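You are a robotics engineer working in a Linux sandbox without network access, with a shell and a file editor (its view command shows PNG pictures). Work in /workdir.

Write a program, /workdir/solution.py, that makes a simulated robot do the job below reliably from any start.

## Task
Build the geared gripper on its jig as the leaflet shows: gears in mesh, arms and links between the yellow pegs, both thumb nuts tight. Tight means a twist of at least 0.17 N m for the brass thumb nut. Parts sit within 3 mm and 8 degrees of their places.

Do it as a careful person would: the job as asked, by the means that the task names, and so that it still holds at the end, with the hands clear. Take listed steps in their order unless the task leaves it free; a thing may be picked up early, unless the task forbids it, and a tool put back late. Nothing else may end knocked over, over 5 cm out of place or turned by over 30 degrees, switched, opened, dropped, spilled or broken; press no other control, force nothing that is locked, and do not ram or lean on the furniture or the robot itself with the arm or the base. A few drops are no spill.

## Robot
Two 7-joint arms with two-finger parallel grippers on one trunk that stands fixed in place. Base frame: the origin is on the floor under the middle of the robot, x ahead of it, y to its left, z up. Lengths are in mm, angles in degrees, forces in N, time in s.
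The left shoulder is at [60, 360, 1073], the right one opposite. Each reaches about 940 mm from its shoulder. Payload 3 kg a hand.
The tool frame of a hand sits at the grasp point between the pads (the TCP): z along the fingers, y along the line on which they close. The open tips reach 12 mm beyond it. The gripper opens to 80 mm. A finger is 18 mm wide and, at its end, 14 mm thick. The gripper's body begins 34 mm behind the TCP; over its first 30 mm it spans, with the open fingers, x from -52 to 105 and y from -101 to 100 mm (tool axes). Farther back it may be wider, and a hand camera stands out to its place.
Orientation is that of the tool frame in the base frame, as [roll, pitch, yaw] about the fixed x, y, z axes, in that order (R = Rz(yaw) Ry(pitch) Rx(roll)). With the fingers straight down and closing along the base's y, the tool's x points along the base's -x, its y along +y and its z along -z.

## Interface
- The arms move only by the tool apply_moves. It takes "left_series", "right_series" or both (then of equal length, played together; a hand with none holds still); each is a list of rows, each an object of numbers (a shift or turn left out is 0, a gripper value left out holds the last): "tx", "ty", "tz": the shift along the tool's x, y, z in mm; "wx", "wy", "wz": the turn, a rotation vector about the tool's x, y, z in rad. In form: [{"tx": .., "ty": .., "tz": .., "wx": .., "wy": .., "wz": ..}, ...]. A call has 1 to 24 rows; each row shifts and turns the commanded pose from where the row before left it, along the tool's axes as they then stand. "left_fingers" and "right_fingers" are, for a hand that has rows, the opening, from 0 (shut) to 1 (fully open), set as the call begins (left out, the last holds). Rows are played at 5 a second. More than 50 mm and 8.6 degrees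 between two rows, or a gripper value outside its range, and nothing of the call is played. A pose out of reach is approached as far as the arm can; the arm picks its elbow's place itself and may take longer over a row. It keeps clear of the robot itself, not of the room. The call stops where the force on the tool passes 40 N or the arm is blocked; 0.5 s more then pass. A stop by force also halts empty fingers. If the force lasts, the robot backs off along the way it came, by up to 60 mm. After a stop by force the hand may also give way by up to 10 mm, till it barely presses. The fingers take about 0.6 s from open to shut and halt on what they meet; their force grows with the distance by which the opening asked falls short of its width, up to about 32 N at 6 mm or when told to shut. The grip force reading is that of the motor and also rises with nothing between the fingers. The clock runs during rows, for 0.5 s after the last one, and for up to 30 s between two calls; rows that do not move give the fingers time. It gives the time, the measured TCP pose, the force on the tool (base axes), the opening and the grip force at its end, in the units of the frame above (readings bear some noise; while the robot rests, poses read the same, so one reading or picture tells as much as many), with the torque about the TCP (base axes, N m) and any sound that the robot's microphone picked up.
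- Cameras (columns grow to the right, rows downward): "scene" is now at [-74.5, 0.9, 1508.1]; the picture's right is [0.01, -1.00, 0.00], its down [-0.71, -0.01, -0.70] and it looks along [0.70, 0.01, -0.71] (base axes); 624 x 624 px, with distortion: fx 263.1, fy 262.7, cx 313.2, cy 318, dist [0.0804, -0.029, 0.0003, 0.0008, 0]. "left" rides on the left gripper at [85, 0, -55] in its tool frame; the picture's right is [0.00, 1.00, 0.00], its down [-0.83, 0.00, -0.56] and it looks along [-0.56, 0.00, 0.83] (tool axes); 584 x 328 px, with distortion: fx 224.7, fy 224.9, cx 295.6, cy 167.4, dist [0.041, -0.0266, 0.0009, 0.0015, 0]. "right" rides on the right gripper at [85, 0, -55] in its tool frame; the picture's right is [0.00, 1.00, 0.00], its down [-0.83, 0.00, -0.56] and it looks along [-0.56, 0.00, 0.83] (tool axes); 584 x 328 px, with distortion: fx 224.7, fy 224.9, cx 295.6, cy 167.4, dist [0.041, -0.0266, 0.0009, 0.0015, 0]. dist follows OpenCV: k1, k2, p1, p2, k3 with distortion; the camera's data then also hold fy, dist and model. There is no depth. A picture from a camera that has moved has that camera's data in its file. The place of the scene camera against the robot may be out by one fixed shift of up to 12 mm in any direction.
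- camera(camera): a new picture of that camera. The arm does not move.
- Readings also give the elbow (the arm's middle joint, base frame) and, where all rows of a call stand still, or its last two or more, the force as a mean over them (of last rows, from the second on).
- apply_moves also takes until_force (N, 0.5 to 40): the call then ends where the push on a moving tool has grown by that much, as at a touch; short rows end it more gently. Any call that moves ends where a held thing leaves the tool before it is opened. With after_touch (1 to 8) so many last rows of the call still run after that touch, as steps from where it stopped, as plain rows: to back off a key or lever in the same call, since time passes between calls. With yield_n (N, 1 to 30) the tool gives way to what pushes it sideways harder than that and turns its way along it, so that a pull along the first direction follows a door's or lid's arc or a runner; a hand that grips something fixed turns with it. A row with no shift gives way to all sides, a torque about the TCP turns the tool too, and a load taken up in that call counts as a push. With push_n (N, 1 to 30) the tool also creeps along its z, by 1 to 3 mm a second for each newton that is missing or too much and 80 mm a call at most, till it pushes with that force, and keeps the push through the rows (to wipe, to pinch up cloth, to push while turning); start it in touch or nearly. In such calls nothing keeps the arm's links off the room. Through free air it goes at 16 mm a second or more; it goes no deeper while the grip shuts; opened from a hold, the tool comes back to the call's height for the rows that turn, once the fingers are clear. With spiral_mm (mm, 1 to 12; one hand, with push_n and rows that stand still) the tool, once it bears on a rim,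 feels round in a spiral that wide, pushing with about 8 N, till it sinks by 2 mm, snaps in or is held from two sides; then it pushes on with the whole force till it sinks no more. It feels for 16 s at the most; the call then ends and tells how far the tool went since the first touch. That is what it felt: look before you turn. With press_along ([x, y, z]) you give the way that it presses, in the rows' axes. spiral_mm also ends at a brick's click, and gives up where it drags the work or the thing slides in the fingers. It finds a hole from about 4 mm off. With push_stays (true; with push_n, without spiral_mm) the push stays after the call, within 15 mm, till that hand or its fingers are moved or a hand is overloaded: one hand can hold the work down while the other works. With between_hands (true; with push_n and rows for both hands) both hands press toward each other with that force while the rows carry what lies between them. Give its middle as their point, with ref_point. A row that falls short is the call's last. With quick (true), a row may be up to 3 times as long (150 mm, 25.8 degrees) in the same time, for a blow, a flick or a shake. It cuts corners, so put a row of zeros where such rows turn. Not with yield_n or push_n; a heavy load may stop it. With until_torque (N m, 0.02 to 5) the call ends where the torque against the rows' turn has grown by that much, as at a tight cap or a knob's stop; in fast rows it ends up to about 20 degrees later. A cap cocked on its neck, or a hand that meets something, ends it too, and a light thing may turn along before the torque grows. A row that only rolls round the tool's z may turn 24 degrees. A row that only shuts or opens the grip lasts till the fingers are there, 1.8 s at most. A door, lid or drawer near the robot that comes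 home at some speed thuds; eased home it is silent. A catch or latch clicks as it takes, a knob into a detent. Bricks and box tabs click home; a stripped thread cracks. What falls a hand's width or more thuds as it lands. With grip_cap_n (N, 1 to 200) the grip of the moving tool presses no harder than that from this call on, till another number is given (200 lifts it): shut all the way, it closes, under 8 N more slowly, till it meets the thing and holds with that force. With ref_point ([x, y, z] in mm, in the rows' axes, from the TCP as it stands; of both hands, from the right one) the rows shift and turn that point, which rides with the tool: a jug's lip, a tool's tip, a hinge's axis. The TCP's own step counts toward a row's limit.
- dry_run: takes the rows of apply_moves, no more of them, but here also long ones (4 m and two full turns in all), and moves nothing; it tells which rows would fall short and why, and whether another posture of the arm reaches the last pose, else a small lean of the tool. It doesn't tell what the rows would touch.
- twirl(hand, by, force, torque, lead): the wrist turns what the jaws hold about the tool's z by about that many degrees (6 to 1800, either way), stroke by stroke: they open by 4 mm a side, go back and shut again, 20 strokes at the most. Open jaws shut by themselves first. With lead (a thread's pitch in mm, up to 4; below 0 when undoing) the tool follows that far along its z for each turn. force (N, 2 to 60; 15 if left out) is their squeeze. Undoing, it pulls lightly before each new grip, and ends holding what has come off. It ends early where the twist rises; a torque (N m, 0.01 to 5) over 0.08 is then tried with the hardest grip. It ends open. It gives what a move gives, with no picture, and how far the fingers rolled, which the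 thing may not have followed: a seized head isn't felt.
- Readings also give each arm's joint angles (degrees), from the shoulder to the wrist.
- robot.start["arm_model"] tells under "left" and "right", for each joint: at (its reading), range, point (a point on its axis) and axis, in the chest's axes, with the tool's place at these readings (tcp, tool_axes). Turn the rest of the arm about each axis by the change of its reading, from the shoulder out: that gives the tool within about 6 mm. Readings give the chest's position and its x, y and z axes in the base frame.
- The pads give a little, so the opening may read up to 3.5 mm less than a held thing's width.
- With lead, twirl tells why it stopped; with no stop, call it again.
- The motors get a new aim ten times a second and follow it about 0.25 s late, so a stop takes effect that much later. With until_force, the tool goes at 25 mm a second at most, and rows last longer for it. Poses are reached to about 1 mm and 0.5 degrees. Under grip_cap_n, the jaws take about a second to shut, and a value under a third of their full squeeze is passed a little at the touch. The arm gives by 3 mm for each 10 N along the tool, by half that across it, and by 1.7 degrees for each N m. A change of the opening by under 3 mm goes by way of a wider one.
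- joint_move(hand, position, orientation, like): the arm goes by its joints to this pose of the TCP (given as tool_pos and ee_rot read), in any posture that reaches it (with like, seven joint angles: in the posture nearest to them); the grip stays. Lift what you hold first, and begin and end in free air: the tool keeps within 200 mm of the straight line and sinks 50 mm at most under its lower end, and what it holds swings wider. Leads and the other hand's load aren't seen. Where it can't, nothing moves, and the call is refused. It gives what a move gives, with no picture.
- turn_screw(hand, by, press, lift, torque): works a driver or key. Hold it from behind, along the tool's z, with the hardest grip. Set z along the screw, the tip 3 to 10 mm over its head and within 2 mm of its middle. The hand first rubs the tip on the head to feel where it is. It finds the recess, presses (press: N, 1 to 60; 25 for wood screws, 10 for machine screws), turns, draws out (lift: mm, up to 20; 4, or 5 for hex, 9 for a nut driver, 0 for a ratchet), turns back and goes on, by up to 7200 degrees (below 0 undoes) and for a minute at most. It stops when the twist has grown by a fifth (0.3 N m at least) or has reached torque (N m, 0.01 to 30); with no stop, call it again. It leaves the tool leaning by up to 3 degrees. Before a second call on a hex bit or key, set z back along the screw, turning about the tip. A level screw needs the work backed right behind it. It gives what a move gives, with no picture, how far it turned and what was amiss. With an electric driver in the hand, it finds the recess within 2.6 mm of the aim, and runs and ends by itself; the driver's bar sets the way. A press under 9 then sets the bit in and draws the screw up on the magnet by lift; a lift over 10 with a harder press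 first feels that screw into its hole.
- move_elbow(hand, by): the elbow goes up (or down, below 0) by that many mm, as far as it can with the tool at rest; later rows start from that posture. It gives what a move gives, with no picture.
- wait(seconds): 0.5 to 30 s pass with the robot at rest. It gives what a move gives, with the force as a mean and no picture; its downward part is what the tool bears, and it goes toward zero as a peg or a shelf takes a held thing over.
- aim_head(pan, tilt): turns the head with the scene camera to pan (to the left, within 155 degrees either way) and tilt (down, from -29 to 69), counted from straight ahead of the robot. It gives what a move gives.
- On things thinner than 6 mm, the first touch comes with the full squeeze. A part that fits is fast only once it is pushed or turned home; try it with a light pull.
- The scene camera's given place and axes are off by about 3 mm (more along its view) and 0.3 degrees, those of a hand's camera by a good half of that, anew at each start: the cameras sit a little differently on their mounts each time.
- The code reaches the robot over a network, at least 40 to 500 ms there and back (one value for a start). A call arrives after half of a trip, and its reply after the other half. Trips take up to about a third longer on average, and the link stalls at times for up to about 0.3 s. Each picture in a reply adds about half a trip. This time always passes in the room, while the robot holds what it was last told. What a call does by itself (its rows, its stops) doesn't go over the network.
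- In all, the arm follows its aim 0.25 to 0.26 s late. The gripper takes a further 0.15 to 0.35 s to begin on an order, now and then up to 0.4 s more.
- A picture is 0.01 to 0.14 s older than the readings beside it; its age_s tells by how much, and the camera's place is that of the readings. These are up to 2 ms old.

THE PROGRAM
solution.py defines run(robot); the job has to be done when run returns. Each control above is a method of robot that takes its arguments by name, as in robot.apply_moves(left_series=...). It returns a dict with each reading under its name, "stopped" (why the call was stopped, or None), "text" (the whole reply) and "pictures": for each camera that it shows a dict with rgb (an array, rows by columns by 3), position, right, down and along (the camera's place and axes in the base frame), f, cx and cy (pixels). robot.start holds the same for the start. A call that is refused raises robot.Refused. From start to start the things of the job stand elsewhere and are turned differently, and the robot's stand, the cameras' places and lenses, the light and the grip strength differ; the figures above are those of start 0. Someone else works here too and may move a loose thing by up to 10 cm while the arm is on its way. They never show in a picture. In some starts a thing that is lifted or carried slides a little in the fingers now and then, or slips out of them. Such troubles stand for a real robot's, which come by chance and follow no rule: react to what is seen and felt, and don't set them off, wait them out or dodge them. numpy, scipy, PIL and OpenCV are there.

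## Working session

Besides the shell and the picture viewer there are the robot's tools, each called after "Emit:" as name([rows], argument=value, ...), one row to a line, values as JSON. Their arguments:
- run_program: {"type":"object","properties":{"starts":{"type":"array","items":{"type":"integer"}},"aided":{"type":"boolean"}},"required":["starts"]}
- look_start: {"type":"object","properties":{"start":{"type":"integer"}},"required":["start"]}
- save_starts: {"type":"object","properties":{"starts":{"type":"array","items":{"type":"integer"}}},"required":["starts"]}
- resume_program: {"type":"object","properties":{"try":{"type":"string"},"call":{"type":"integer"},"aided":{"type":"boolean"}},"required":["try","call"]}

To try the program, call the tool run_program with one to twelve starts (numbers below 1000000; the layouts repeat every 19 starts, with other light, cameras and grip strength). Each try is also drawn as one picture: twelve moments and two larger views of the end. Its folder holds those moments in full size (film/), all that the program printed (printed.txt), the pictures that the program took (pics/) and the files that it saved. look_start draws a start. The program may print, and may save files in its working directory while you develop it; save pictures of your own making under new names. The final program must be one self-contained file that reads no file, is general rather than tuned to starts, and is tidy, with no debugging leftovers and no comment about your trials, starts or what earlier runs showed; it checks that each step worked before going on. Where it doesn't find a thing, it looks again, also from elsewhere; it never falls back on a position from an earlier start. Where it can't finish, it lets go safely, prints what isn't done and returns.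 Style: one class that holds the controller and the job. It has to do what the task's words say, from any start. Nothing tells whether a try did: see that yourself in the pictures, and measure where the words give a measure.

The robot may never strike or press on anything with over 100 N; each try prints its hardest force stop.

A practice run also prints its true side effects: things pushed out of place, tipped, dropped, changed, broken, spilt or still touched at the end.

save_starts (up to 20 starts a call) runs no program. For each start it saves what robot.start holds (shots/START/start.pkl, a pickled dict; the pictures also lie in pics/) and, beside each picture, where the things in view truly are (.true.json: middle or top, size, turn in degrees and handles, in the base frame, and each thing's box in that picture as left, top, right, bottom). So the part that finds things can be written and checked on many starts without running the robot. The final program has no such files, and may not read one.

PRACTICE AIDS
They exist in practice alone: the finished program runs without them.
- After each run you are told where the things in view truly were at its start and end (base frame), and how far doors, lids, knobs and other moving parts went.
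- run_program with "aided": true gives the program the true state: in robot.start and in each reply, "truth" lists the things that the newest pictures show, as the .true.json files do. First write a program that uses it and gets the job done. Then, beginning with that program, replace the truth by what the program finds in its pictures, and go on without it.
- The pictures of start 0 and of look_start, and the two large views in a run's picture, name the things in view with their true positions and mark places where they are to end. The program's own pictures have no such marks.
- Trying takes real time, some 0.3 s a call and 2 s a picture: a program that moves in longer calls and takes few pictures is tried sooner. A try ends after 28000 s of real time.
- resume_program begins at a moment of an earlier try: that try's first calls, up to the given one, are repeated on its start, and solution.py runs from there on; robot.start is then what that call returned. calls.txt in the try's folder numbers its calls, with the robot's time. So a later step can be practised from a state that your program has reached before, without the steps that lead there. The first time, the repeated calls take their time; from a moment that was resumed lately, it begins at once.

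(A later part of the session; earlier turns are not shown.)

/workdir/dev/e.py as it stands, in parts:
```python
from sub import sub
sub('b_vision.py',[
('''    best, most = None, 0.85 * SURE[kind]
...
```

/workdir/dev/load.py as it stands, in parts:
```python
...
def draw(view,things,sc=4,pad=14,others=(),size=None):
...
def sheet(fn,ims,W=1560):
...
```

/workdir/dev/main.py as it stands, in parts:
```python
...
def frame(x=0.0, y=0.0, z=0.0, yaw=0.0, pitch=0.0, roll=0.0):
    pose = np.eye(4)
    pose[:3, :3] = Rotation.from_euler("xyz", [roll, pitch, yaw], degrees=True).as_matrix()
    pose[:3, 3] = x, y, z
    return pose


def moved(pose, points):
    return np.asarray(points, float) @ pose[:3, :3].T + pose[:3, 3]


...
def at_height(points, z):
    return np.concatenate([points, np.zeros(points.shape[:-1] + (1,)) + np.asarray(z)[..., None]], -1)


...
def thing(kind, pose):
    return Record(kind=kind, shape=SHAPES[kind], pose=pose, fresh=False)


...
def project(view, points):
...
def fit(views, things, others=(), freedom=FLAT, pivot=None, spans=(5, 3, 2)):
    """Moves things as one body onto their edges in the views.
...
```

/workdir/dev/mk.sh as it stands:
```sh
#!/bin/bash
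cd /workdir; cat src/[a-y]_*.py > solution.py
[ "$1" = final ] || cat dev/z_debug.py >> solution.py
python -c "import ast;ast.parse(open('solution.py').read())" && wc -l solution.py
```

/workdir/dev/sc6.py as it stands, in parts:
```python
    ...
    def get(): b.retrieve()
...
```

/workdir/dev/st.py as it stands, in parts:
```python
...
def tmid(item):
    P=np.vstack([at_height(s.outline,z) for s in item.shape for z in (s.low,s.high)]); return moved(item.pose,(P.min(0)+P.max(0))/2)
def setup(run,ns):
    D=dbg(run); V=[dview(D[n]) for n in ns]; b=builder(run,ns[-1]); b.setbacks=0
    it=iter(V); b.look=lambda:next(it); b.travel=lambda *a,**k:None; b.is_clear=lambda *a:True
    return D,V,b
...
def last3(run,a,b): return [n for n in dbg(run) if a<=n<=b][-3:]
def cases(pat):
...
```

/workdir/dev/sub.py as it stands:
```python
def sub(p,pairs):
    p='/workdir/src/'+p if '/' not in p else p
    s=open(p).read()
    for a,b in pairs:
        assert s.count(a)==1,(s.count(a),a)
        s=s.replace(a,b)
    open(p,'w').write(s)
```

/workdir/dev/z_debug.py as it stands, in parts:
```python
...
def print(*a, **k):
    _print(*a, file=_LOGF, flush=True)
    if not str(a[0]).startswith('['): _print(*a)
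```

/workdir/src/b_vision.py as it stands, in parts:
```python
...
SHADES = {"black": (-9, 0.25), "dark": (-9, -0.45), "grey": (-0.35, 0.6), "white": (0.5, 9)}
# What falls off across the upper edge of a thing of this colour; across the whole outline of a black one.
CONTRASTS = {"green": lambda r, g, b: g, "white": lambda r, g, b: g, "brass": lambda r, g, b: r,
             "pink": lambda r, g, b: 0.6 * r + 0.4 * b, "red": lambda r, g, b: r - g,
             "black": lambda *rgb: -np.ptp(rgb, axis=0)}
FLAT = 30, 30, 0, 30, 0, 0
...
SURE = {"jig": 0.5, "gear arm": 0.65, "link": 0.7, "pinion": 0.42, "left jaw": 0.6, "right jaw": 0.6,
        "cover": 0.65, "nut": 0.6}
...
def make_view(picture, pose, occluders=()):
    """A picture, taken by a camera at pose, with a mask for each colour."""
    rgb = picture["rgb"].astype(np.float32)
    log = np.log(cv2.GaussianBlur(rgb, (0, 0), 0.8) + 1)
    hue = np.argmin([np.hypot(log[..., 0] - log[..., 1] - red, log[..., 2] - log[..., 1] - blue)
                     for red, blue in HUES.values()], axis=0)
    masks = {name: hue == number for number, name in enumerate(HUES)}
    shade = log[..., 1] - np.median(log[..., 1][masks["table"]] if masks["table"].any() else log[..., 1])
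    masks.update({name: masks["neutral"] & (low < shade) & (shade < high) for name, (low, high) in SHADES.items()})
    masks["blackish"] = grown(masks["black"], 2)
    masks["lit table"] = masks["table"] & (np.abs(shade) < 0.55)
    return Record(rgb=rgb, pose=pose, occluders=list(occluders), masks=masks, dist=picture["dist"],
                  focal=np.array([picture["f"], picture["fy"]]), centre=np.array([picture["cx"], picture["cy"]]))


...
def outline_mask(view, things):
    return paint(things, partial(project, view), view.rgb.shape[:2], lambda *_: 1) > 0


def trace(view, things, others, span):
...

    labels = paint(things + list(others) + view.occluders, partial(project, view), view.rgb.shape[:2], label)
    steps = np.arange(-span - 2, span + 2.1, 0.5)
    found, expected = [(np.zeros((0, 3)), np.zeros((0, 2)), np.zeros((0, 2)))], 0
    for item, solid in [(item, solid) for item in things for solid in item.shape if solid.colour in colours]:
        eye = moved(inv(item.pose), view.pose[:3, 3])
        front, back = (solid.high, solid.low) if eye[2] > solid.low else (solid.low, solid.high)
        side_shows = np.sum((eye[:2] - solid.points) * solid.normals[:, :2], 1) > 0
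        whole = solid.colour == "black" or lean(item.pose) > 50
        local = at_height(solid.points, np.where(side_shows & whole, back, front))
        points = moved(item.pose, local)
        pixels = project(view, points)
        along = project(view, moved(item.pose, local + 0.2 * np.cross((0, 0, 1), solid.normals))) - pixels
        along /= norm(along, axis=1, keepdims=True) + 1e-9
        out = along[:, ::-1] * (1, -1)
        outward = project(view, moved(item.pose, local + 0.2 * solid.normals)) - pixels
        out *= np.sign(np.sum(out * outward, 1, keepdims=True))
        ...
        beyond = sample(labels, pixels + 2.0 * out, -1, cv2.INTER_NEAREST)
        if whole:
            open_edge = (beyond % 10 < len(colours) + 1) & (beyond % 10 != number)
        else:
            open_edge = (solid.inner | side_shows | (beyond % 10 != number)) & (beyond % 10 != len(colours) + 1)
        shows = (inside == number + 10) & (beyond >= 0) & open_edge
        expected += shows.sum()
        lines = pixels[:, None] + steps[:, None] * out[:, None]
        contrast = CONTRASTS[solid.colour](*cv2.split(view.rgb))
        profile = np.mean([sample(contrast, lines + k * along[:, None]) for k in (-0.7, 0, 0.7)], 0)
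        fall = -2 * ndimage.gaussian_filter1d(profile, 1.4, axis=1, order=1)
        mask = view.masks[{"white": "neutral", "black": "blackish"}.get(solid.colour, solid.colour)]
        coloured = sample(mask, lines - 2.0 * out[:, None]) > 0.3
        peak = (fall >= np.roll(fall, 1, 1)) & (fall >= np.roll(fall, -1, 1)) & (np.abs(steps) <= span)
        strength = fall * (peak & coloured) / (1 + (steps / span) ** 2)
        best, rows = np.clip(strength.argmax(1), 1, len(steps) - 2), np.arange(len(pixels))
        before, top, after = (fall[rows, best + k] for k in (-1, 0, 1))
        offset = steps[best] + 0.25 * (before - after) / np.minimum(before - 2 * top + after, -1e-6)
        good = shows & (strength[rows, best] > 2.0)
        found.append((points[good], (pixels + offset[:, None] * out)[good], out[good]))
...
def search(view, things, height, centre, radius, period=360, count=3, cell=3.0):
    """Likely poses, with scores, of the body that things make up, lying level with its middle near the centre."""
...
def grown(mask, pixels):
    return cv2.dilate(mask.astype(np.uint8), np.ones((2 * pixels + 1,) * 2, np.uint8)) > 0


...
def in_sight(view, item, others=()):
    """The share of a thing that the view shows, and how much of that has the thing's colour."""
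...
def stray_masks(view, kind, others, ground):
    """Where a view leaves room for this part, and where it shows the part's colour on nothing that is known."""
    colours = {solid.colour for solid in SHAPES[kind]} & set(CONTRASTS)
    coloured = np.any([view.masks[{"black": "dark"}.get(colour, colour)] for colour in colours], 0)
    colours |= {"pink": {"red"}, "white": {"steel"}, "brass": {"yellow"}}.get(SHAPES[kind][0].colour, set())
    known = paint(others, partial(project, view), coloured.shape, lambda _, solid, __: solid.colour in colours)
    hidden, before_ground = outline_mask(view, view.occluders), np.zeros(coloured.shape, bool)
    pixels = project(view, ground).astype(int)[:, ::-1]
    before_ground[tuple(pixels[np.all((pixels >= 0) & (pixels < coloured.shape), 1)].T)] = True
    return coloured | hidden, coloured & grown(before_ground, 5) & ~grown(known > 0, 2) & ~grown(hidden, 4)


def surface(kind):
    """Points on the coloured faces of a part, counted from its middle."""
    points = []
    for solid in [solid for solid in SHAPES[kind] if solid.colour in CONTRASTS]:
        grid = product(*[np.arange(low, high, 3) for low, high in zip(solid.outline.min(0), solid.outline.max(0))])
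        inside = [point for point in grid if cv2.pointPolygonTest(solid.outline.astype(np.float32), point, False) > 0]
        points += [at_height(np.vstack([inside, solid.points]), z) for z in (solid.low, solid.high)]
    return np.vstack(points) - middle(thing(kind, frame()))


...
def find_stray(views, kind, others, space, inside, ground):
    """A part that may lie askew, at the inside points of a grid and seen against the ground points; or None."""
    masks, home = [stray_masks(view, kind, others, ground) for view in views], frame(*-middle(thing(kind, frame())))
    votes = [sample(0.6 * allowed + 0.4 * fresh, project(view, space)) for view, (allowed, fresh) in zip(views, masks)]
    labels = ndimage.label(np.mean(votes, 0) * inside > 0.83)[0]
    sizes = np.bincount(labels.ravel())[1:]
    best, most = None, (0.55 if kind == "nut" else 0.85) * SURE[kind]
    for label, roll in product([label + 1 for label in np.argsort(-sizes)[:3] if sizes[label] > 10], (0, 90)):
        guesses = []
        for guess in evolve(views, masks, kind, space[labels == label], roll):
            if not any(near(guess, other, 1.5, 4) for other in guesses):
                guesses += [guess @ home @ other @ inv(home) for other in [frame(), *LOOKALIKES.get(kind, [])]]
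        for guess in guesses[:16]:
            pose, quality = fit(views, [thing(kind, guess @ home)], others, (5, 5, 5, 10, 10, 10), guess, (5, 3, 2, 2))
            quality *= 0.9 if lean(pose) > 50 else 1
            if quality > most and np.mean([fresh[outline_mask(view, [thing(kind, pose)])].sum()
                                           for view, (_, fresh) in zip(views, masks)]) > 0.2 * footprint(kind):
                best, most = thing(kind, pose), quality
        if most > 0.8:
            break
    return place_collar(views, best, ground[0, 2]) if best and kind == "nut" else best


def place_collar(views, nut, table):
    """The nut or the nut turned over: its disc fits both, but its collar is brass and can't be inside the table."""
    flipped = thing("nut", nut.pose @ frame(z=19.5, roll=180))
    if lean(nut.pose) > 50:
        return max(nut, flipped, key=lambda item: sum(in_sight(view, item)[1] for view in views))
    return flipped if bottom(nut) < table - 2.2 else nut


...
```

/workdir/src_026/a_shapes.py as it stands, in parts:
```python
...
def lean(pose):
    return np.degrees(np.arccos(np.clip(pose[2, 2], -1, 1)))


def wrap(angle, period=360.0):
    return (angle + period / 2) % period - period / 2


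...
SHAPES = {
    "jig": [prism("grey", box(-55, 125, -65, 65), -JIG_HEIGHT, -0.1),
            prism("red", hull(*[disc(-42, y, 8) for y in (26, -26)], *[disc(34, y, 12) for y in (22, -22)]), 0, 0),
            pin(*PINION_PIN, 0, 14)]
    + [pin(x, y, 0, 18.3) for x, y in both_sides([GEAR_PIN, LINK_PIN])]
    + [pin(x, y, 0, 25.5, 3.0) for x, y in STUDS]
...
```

```bash
cd /workdir/dev; cat > n1.py <<'E'
from st import *
ims=[]
for run,n,P in [('028_start2',426,frame(563,10,755,0,0,180)),('028_start2',293,frame(595,121,755,0,0,180)),('028_start0',310,frame(752,164,752.5,-73+180,0,90)@frame(z=-7.5)),('028_start2',347,frame(677,267,740))]:
    D,V,b=setup(run,last3(run,0,n))
    p,q=fit(V,[thing('nut',P)],(),(5,5,0,0,0,0),spans=(3,2)); print(q,tmid(thing('nut',p)))
    for v in V:
        t=thing('nut',p); im=draw(v,[t],4,8)
        allp=np.vstack([moved(t.pose,at_height(s.outline,z)) for s in t.shape for z in (s.low,s.high)]); u=project(v,allp)
        x0,y0=np.clip(u.min(0)-8,0,(570,315)).astype(int); x1,y1=np.clip(u.max(0)+8,10,600).astype(int)
        ims+=[im,cv2.resize(np.clip(v.rgb[y0:y1,x0:x1]*1.3,0,255).astype(np.uint8),None,fx=4,fy=4,interpolation=cv2.INTER_CUBIC)[::-1,::-1]]
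sheet('/tmp/a.png',ims,1400)
E
python n1.py
```

```text
0.42857142857142855 [561.85  10.07 747.5 ]
0.576 [594.59 121.73 747.5 ]
0.45925925925925926 [751.92 164.26 752.82]
0.9861111111111112 [676.62 267.43 747.5 ]
```

View /tmp/a.png

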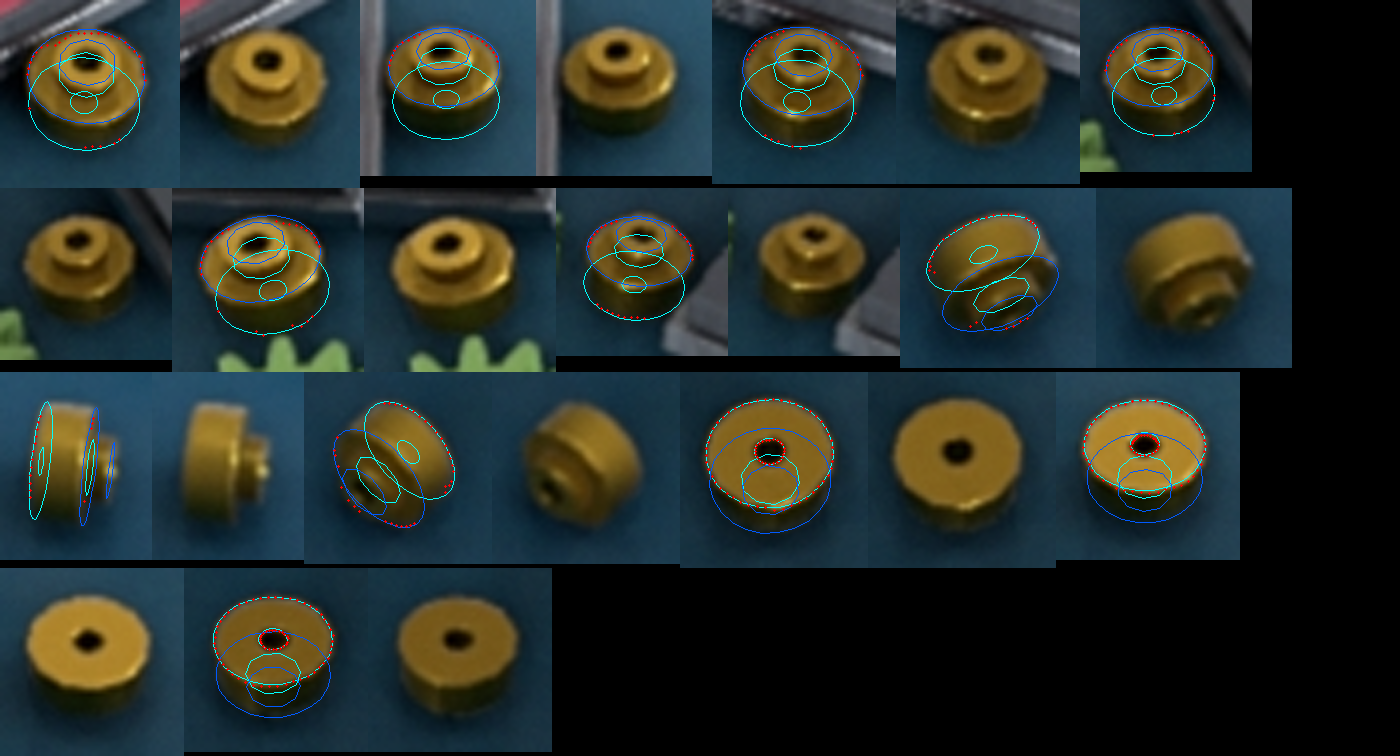

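```bash
cd /workdir/dev; python - <<'E'
from sub import sub
sub('b_vision.py',[
('whole = solid.colour == "black" or lean(item.pose) > 50','whole = solid.colour == "black" or on_side(item.pose)'),
('for solid in [solid for solid in SHAPES[kind] if solid.colour in CONTRASTS]:','for solid in [solid for solid in SHAPES[kind] if solid.colour != "steel"]:'),
('''    for label, roll in product([label + 1 for label in np.argsort(-sizes)[:3] if sizes[label] > 10], (0, 90)):''',
 '''    rolls = (0, 180, 90) if kind == "nut" else (0, 90)
    for label, roll in product([label + 1 for label in np.argsort(-sizes)[:3] if sizes[label] > 10], rolls):'''),
('quality *= 0.9 if lean(pose) > 50 else 1','quality *= 0.9 if on_side(pose) else 1'),
('''    if lean(nut.pose) > 50:
''','''    if on_side(nut.pose):
'''),
])
sub('a_shapes.py',[('''def wrap(angle''','''def on_side(pose):
    return abs(lean(pose) - 90) < 40


def wrap(angle''')])
E
sed -i 's/err=norm(tmid(r)-t\[.centre.\])$/err=norm(tmid(r)-t["centre"]) if t["centre"] else 0/' st.py; grep -n "err=" st.py | cut -c1-200
cat > n2.py <<'E'
from st import *
C=[c for c in cases('028')+cases('026_start19') if c[2]=='nut']
skip={('028_start0',n) for n in (353,377)}|{('028_start2',n) for n in (111,158,182,223,445,463,752)}|{('028_start8',n) for n in (109,178,274,343,367)}
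C=[c for c in C if (c[0],c[1][-1]) not in skip and not (c[0]=='028_start2' and 511<c[1][-1]<776)]
if len(sys.argv)>1: C=[c for c in C if re.search(sys.argv[1],f'{c[0]} {c[1][-1]}')]
ims=[]
for s,im in Pool(2).imap(case,C): print(s,flush=True); ims+=im
sheet('/tmp/a.png',ims)
E
time python n2.py 2>&1 | cut -c1-170
```

```text
18:    others=b.assembly()+b.loose; q=fit(V,[r],others,spans=[2])[1]; err=norm(tmid(r)-t["centre"]) if t["centre"] else 0
028_start0 87 nut 12s q 1.00 mid [586. -66. 747.] h 165 lean 179 | [586.0, -67.0, 747.0] 41.0 180 
028_start0 [108, 113, 116] nut 18s NONE | [724.0, 232.0, 753.0] 90
028_start0 143 nut 14s q 0.46 mid [816. 239. 754.] h -65 lean 39 | [820.0, 239.0, 753.0] 5.0 90 BAD
028_start0 260 nut 15s q 0.51 mid [665. -66. 771.] h 77 lean 92 | [661.0, -66.0, 771.0] -102.0 90 BAD
028_start0 283 nut 9s q 1.00 mid [753. 168. 747.] h -169 lean 178 | [753.0, 167.0, 747.0] 162.0 180 
028_start0 310 nut 28s q 0.45 mid [756. 165. 753.] h 106 lean 89 | [752.0, 164.0, 753.0] -73.0 90 BAD
028_start0 332 nut 5s q 1.00 mid [684. 169. 748.] h -93 lean 0 | [684.0, 169.0, 747.0] -179.0 0 
028_start0 445 nut 14s q 0.85 mid [ 607. -185.  747.] h -9 lean 178 | [608.0, -185.0, 747.0] -10.0 180 
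028_start2 87 nut 6s q 0.98 mid [615.  50. 765.] h -30 lean 1 | [616.0, 50.0, 765.0] 92.0 0 
028_start2 203 nut 11s q 0.86 mid [619. 196. 746.] h -161 lean 178 | [619.0, 197.0, 747.0] -69.0 180 
028_start2 293 nut 15s q 0.56 mid [593. 123. 747.] h 24 lean 21 | [595.0, 121.0, 747.0] 46.0 180 BAD
028_start2 317 nut 18s q 0.48 mid [676. 258. 752.] h 130 lean 88 | [676.0, 258.0, 753.0] -54.0 90 
028_start2 347 nut 6s q 1.00 mid [677. 267. 747.] h -88 lean 1 | [677.0, 267.0, 747.0] 150.0 0 
028_start2 426 nut 13s q 0.49 mid [560.  11. 747.] h -112 lean 26 | [563.0, 10.0, 747.0] -132.0 180 BAD
028_start2 487 nut 10s q 1.00 mid [684. 263. 747.] h 143 lean 178 | [684.0, 263.0, 747.0] -119.0 180 
028_start2 511 nut 9s q 0.99 mid [680. 263. 746.] h -115 lean 177 | [680.0, 263.0, 747.0] -102.0 180 
028_start2 776 nut 13s q 0.99 mid [675. 264. 746.] h -149 lean 178 | [675.0, 264.0, 747.0] 41.0 180 
028_start2 806 nut 13s q 0.44 mid [644. 264. 752.] h -1 lean 88 | [644.0, 264.0, 753.0] 179.0 90 
028_start2 832 nut 5s q 0.99 mid [676. 264. 747.] h -14 lean 1 | [676.0, 264.0, 747.0] -133.0 0 
028_start8 85 nut 4s q 1.00 mid [679. -67. 765.] h -167 lean 1 | [680.0, -67.0, 765.0] 35.0 0 
028_start8 199 nut 9s q 1.00 mid [530.  -8. 746.] h 98 lean 178 | [530.0, -7.0, 747.0] 179.0 180 
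028_start8 230 nut 11s q 0.56 mid [615. 310. 752.] h -177 lean 92 | [615.0, 310.0, 753.0] -179.0 90 
026_start19 [393, 396, 398] nut 0s NONE | None 0
026_start19 458 nut 14s q 0.75 mid [649. -45. 781.] h 133 lean 179 | None 0 0 BAD
026_start19 493 nut 11s q 0.67 mid [648. -45. 777.] h 120 lean 2 | None 0 0 
026_start19 531 nut 13s q 0.43 mid [572. -31. 753.] h -132 lean 90 | None 0 0 BAD
026_start19 [561, 564, 566] nut 0s NONE | None 0
026_start19 [596, 599, 601] nut 13s NONE | None 0
026_start19 [633, 636, 638] nut 0s NONE | None 0
026_start19 [672, 675, 677] nut 11s NONE | None 0
026_start19 [707, 710, 712] nut 0s NONE | None 0
026_start19 [744, 747, 749] nut 12s NONE | None 0
026_start19 [783, 786, 788] nut 12s NONE | None 0
026_start19 823 nut 13s q 0.32 mid [570. -27. 751.] h 128 lean 50 | None 0 0 BAD
026_start19 860 nut 13s q 0.40 mid [570. -29. 746.] h 48 lean 84 | None 0 0 BAD
real	3m12.136s
user	5m3.641s
sys	1m8.532s
```

```bash
cd /workdir/dev; cat > n3.py <<'E'
from st import *
ims=[]
for run,n,c in [('028_start0',116,(724,232,753)),('028_start0',143,(820,239,753)),('028_start0',260,(661,-66,771)),('028_start0',310,(752,164,753)),('028_start2',426,(563,10,747)),('028_start2',293,(595,121,747)),('028_start8',230,(615,310,753))]:
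    D,V,b=setup(run,last3(run,0,n))
    for v in V:
        u=project(v,np.array(c,float)).astype(int); x0,y0=np.clip(u-30,0,(524,268))
        im=np.clip(v.rgb[y0:y0+60,x0:x0+60]*1.4,0,255).astype(np.uint8); m=v.masks['brass'][y0:y0+60,x0:x0+60].astype(np.uint8)
        im=cv2.resize(im,None,fx=3,fy=3,interpolation=cv2.INTER_CUBIC); m=cv2.resize(m,None,fx=3,fy=3,interpolation=cv2.INTER_NEAREST)
        cv2.drawContours(im,cv2.findContours(m,cv2.RETR_LIST,cv2.CHAIN_APPROX_NONE)[0],-1,(255,0,255),1); ims.append(im[::-1,::-1])
sheet('/tmp/a.png',ims,1080)
E
python n3.py
```

```text
(no output)
```

View /tmp/a.png

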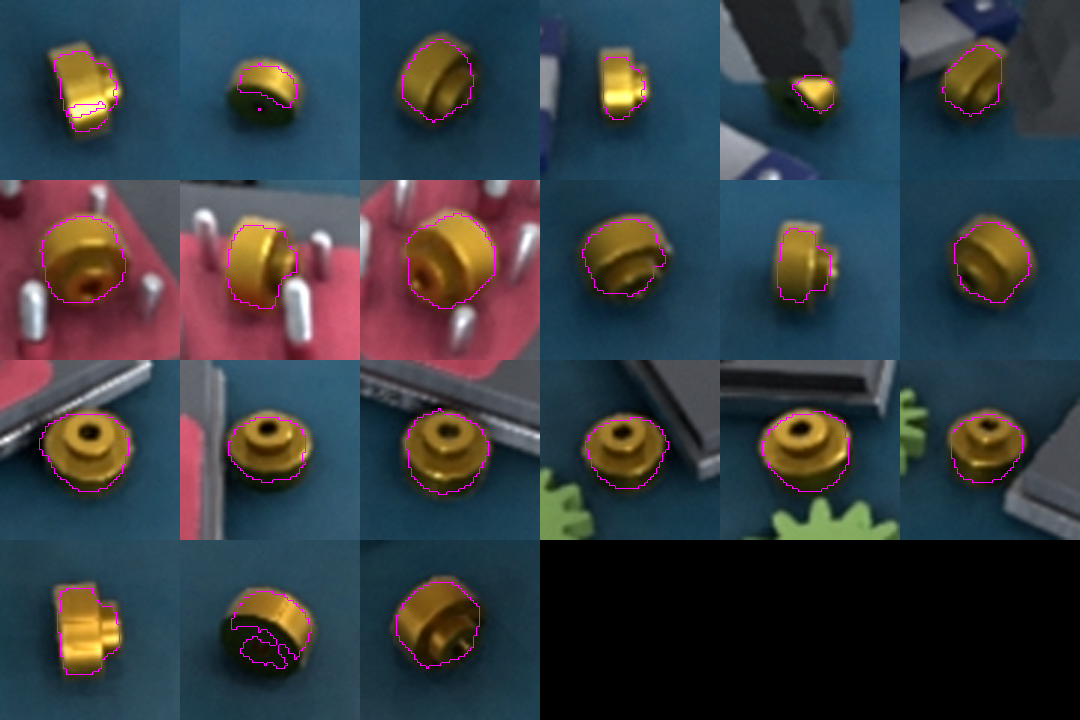

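```bash
cd /workdir/dev; python - <<'E'
from sub import sub
sub('b_vision.py',[
('''    masks["blackish"] = grown(masks["black"], 2)
''','''    masks["blackish"] = grown(masks["black"], 2)
    masks["brassy"] = grown(masks["brass"], 1) | masks["green"] & (shade < 0)
'''),
('''        contrast = CONTRASTS[solid.colour](*cv2.split(view.rgb))
''','''        contrast = CONTRASTS[solid.colour](*cv2.split(view.rgb))
        if whole and solid.colour == "brass":
            contrast = view.rgb @ np.float32([0.5, 0.5, -1])
'''),
('''{"white": "neutral", "black": "blackish"}.get(''','''{"white": "neutral", "black": "blackish", "brass": "brassy" if whole else "brass"}.get('''),
('''view.masks[{"black": "dark"}.get(colour, colour)]''','''view.masks[{"black": "dark", "brass": "brassy"}.get(colour, colour)]'''),
('''"brass": {"yellow"}}''','''"brass": {"yellow", "green"}}'''),
('''        return max(nut, flipped, key=lambda item: sum(in_sight(view, item)[1] for view in views))
''','''        return max(nut, flipped, key=lambda item: sum(np.sum(view.masks["brassy"][outline_mask(view, [item])] - 0.5)
                                                      for view in views))
'''),
])
E
time python n2.py '028|458|493|531|601|677|823|860' 2>&1 | cut -c1-170
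```

```text
028_start0 87 nut 8s q 1.00 mid [586. -66. 747.] h 24 lean 178 | [586.0, -67.0, 747.0] 41.0 180 
028_start0 116 nut 14s q 0.52 mid [724. 233. 752.] h -173 lean 95 | [724.0, 232.0, 753.0] 8.0 90 
028_start0 143 nut 13s q 0.75 mid [820. 240. 753.] h 1 lean 87 | [820.0, 239.0, 753.0] 5.0 90 
028_start0 260 nut 15s q 0.53 mid [664. -66. 771.] h -102 lean 93 | [661.0, -66.0, 771.0] -102.0 90 BAD
028_start0 283 nut 8s q 0.99 mid [753. 168. 747.] h -36 lean 178 | [753.0, 167.0, 747.0] 162.0 180 
028_start0 310 nut 28s q 0.67 mid [752. 164. 752.] h -67 lean 87 | [752.0, 164.0, 753.0] -73.0 90 
028_start0 332 nut 4s q 1.00 mid [684. 169. 748.] h -124 lean 0 | [684.0, 169.0, 747.0] -179.0 0 
028_start0 445 nut 9s q 0.88 mid [ 607. -185.  747.] h -78 lean 178 | [608.0, -185.0, 747.0] -10.0 180 
028_start2 87 nut 4s q 0.98 mid [615.  50. 765.] h 78 lean 1 | [616.0, 50.0, 765.0] 92.0 0 
028_start2 203 nut 10s q 0.89 mid [619. 196. 746.] h 100 lean 179 | [619.0, 197.0, 747.0] -69.0 180 
028_start2 293 nut 8s q 0.97 mid [595. 122. 746.] h 25 lean 177 | [595.0, 121.0, 747.0] 46.0 180 
028_start2 317 nut 13s q 0.66 mid [676. 258. 752.] h -51 lean 88 | [676.0, 258.0, 753.0] -54.0 90 
028_start2 347 nut 4s q 1.00 mid [677. 267. 747.] h 31 lean 1 | [677.0, 267.0, 747.0] 150.0 0 
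028_start2 426 nut 9s q 0.96 mid [562.  10. 746.] h -49 lean 180 | [563.0, 10.0, 747.0] -132.0 180 
028_start2 487 nut 9s q 1.00 mid [684. 263. 747.] h 179 lean 178 | [684.0, 263.0, 747.0] -119.0 180 
028_start2 511 nut 9s q 0.99 mid [679. 263. 746.] h 83 lean 178 | [680.0, 263.0, 747.0] -102.0 180 
028_start2 776 nut 10s q 0.99 mid [675. 264. 746.] h 33 lean 178 | [675.0, 264.0, 747.0] 41.0 180 
028_start2 806 nut 15s q 0.79 mid [643. 264. 752.] h 179 lean 91 | [644.0, 264.0, 753.0] 179.0 90 
028_start2 832 nut 5s q 1.00 mid [676. 264. 747.] h 72 lean 2 | [676.0, 264.0, 747.0] -133.0 0 
028_start8 85 nut 5s q 1.00 mid [679. -67. 765.] h -119 lean 1 | [680.0, -67.0, 765.0] 35.0 0 
028_start8 199 nut 9s q 0.99 mid [530.  -8. 746.] h 76 lean 179 | [530.0, -7.0, 747.0] 179.0 180 
028_start8 230 nut 12s q 0.75 mid [614. 310. 752.] h 1 lean 92 | [615.0, 310.0, 753.0] -179.0 90 
026_start19 458 nut 13s q 0.77 mid [649. -45. 781.] h -118 lean 179 | None 0 0 BAD
026_start19 493 nut 13s q 0.70 mid [648. -45. 777.] h 112 lean 2 | None 0 0 
026_start19 531 nut 12s q 0.70 mid [572. -31. 753.] h -130 lean 91 | None 0 0 BAD
026_start19 601 nut 13s q 0.50 mid [571. -30. 752.] h 48 lean 86 | None 0 0 BAD
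026_start19 677 nut 12s q 0.47 mid [573. -31. 755.] h -134 lean 85 | None 0 0 BAD
026_start19 823 nut 12s q 0.58 mid [571. -30. 752.] h 46 lean 85 | None 0 0 BAD
026_start19 860 nut 13s q 0.46 mid [573. -31. 752.] h -132 lean 95 | None 0 0 BAD
real	2m42.742s
user	4m28.365s
sys	0m46.193s
```

```bash
cd /workdir/dev; python - <<'E'
from sub import sub
sub('b_vision.py',[
('''        contrast = CONTRASTS[solid.colour](*cv2.split(view.rgb))
        if whole and solid.colour == "brass":
            contrast = view.rgb @ np.float32([0.5, 0.5, -1])
''','''        tone = "brassy" if whole and solid.colour == "brass" else solid.colour
        contrast = CONTRASTS[tone](*cv2.split(view.rgb))
'''),
('''{"white": "neutral", "black": "blackish", "brass": "brassy" if whole else "brass"}.get(solid.colour, solid.colour)''','''{"white": "neutral", "black": "blackish"}.get(tone, tone)'''),
('''# What falls off across the upper edge of a thing of this colour; across the whole outline of a black one.''',
 '''# What falls off across the upper edge of a thing of this colour; for the last two, across its whole outline.'''),
('''"black": lambda *rgb: -np.ptp(rgb, axis=0)}''','''"black": lambda *rgb: -np.ptp(rgb, axis=0), "brassy": lambda r, g, b: (r + g) / 2 - b}'''),
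('''    best, most = None, (0.55 if kind == "nut" else 0.85) * SURE[kind]
    rolls = (0, 180, 90) if kind == "nut" else (0, 90)
''','''    rolls, share = ((0, 180, 90), 0.6) if kind == "nut" else ((0, 90), 0.85)
    best, most = None, share * SURE[kind]
'''),
])
E
grep -n "reply" ../runs/028_start2/log.txt | grep -v TOUCH | cut -c1-250; grep -B12 -A3 "force" ../runs/028_start2/log.txt | cut -c1-220 | head -40
```

```text
1:[   2.3 #2]    reply None ['right hand out of reach, approached as far as the arm can: row 1'] [421.0, -469.3, 1001.7] F [0.2, 0.2, 0.3] T [0.02, 0.02, -0.01]
24:[  60.3 #36]    reply None ['left hand out of reach, approached as far as the arm can: row 1'] [419.8, 469.2, 1001.7] F [-0.4, -0.1, 0.1] T [0.01, -0.01, 0.01]
45:[ 108.4 #66]    reply None ['right hand out of reach, approached as far as the arm can: row 1'] [421.0, -469.2, 1000.0] F [-0.1, -0.4, -0.5] T [0.03, -0.05, -0.04]
78:[ 200.0 #114]    reply None ['left hand out of reach, approached as far as the arm can: row 1'] [419.7, 469.2, 998.3] F [-0.3, 0.7, 0.0] T [-0.04, -0.01, -0.03]
158:[ 422.9 #238]    reply None ['right hand out of reach, approached as far as the arm can: row 1'] [420.4, -470.4, 1000.8] F [0.1, 0.1, -0.1] T [0.0, 0.0, -0.02]
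237:[ 667.9 #360]    reply None ['heard: thud'] [551.4, 76.5, 822.5] F [0.8, 0.0, 0.1] T [0.02, -0.03, 0.03]
240:[ 669.6 #361]    reply None ['heard: thud'] [552.8, 74.7, 850.6] F [0.2, 1.1, 0.2] T [-0.06, 0.01, 0.0]
255:[ 710.2 #390]    reply None ['left hand out of reach, approached as far as the arm can: row 1'] [419.4, 468.8, 1001.3] F [0.0, 0.0, -0.7] T [-0.01, -0.01, 0.02]
265:[ 732.7 #405]    reply None ['right hand out of reach, approached as far as the arm can: row 1'] [420.8, -469.7, 998.9] F [0.2, -0.2, 0.5] T [-0.01, 0.01, 0.0]
282:[ 788.8 #433]    reply stopped in row 1 (left hand): the force on the tool passed its limit at 40 N (the readings are from after the stop); the commanded pose is now the measured one [] [561.2, 8.1, 764.5] F [-0.3, 0.1, -0.4] T [-0.04, -0.01, -0.
531:[1765.5 #837]    reply None ['left hand out of reach, approached as far as the arm can: row 1'] [419.0, 469.7, 999.7] F [-0.1, 0.0, 0.0] T [0.0, 0.0, 0.0]
[ 751.1 #415]    fit measure_hold nut q 0.83 [-0.24, -0.4, 0.0, 0.0, 0.0, 0.0]
[ 751.1 #415]    fit measure_hold nut q 0.87 [0.08, 0.0, 0.01, 0.0, -0.42, -0.0]
[ 751.1 #415] held nut 23.3 [-0.02, -0.36, -18.64, -0.0, -0.02, 0.12] ref [0.05, -0.36, -18.63, -0.0, -0.44, 0.12]
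[ 756.2 #417]    joints left [580.65, 57.81, 817.52, -25.6] [21.1, 31.6, 9.0, 115.4, -8.9, 33.5, 10.7] elbow [275.0, 262.0, 1297.0]
[ 757.9 #418] DROP front nut
[ 757.9 #418] HUNT nut [553.0, 31.0, 803.0]
[ 760.5 #420]    joints left [544.95, 35.31, 850.62, -33.7] [21.7, 25.5, 12.0, 120.0, -9.0, 35.3, 6.3] elbow [249.0, 267.0, 1323.0]
[ 764.8 #423]    joints left [556.15, 75.11, 837.62, -93.5] [7.8, 27.0, 21.6, 121.9, -17.2, 33.9, -51.9] elbow [269.0, 300.0, 1319.0]
[ 769.4 #425]    joints left [512.25, 10.61, 837.22, 26.1] [36.8, 25.0, 1.0, 122.5, -0.9, 32.5, 64.5] elbow [227.0, 233.0, 1321.0]
[ 769.4 #426] HUNTED nut [557.01, 12.25, 740.75, 61.86, 1.31, 25.63] [559.  12. 744.] [([563.0, 10.0, 747.0], -132.0, 180)]
[ 782.4 #428]    joints left [560.25, 9.31, 816.32, -2.0] [40.2, 33.3, -3.1, 111.6, -19.1, 37.9, 51.7] elbow [246.0, 206.0, 1294.0]
[ 782.4 #428] grip left nut grasp [-4.95, 1.25, 19.81, 0.0, -30.0, 0.0] at [560.22, 9.47, 760.77, -2.12, -6.69, 11.4] open 37.0
[ 788.8 #433]    reply stopped in row 1 (left hand): the force on the tool passed its limit at 40 N (the readings are from after the stop); the commanded pose is now the measured one [] [561.2, 8.1, 764.5] F [-0.3, 0.1, 
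[ 790.2 #433] release [561.05, 8.81, 764.02, -1.9, -6.8, 10.9] F [-0.3  0.1 -0.4] w 12.2
the fingers shut to 12.2 mm on the nut
[ 791.6 #434] RECOVER
```

```bash
cd /workdir; dev/mk.sh; awk 'length>120' src/*.py | head; rm -rf src_028; cp -r src src_028
```

```text
1840 solution.py
```

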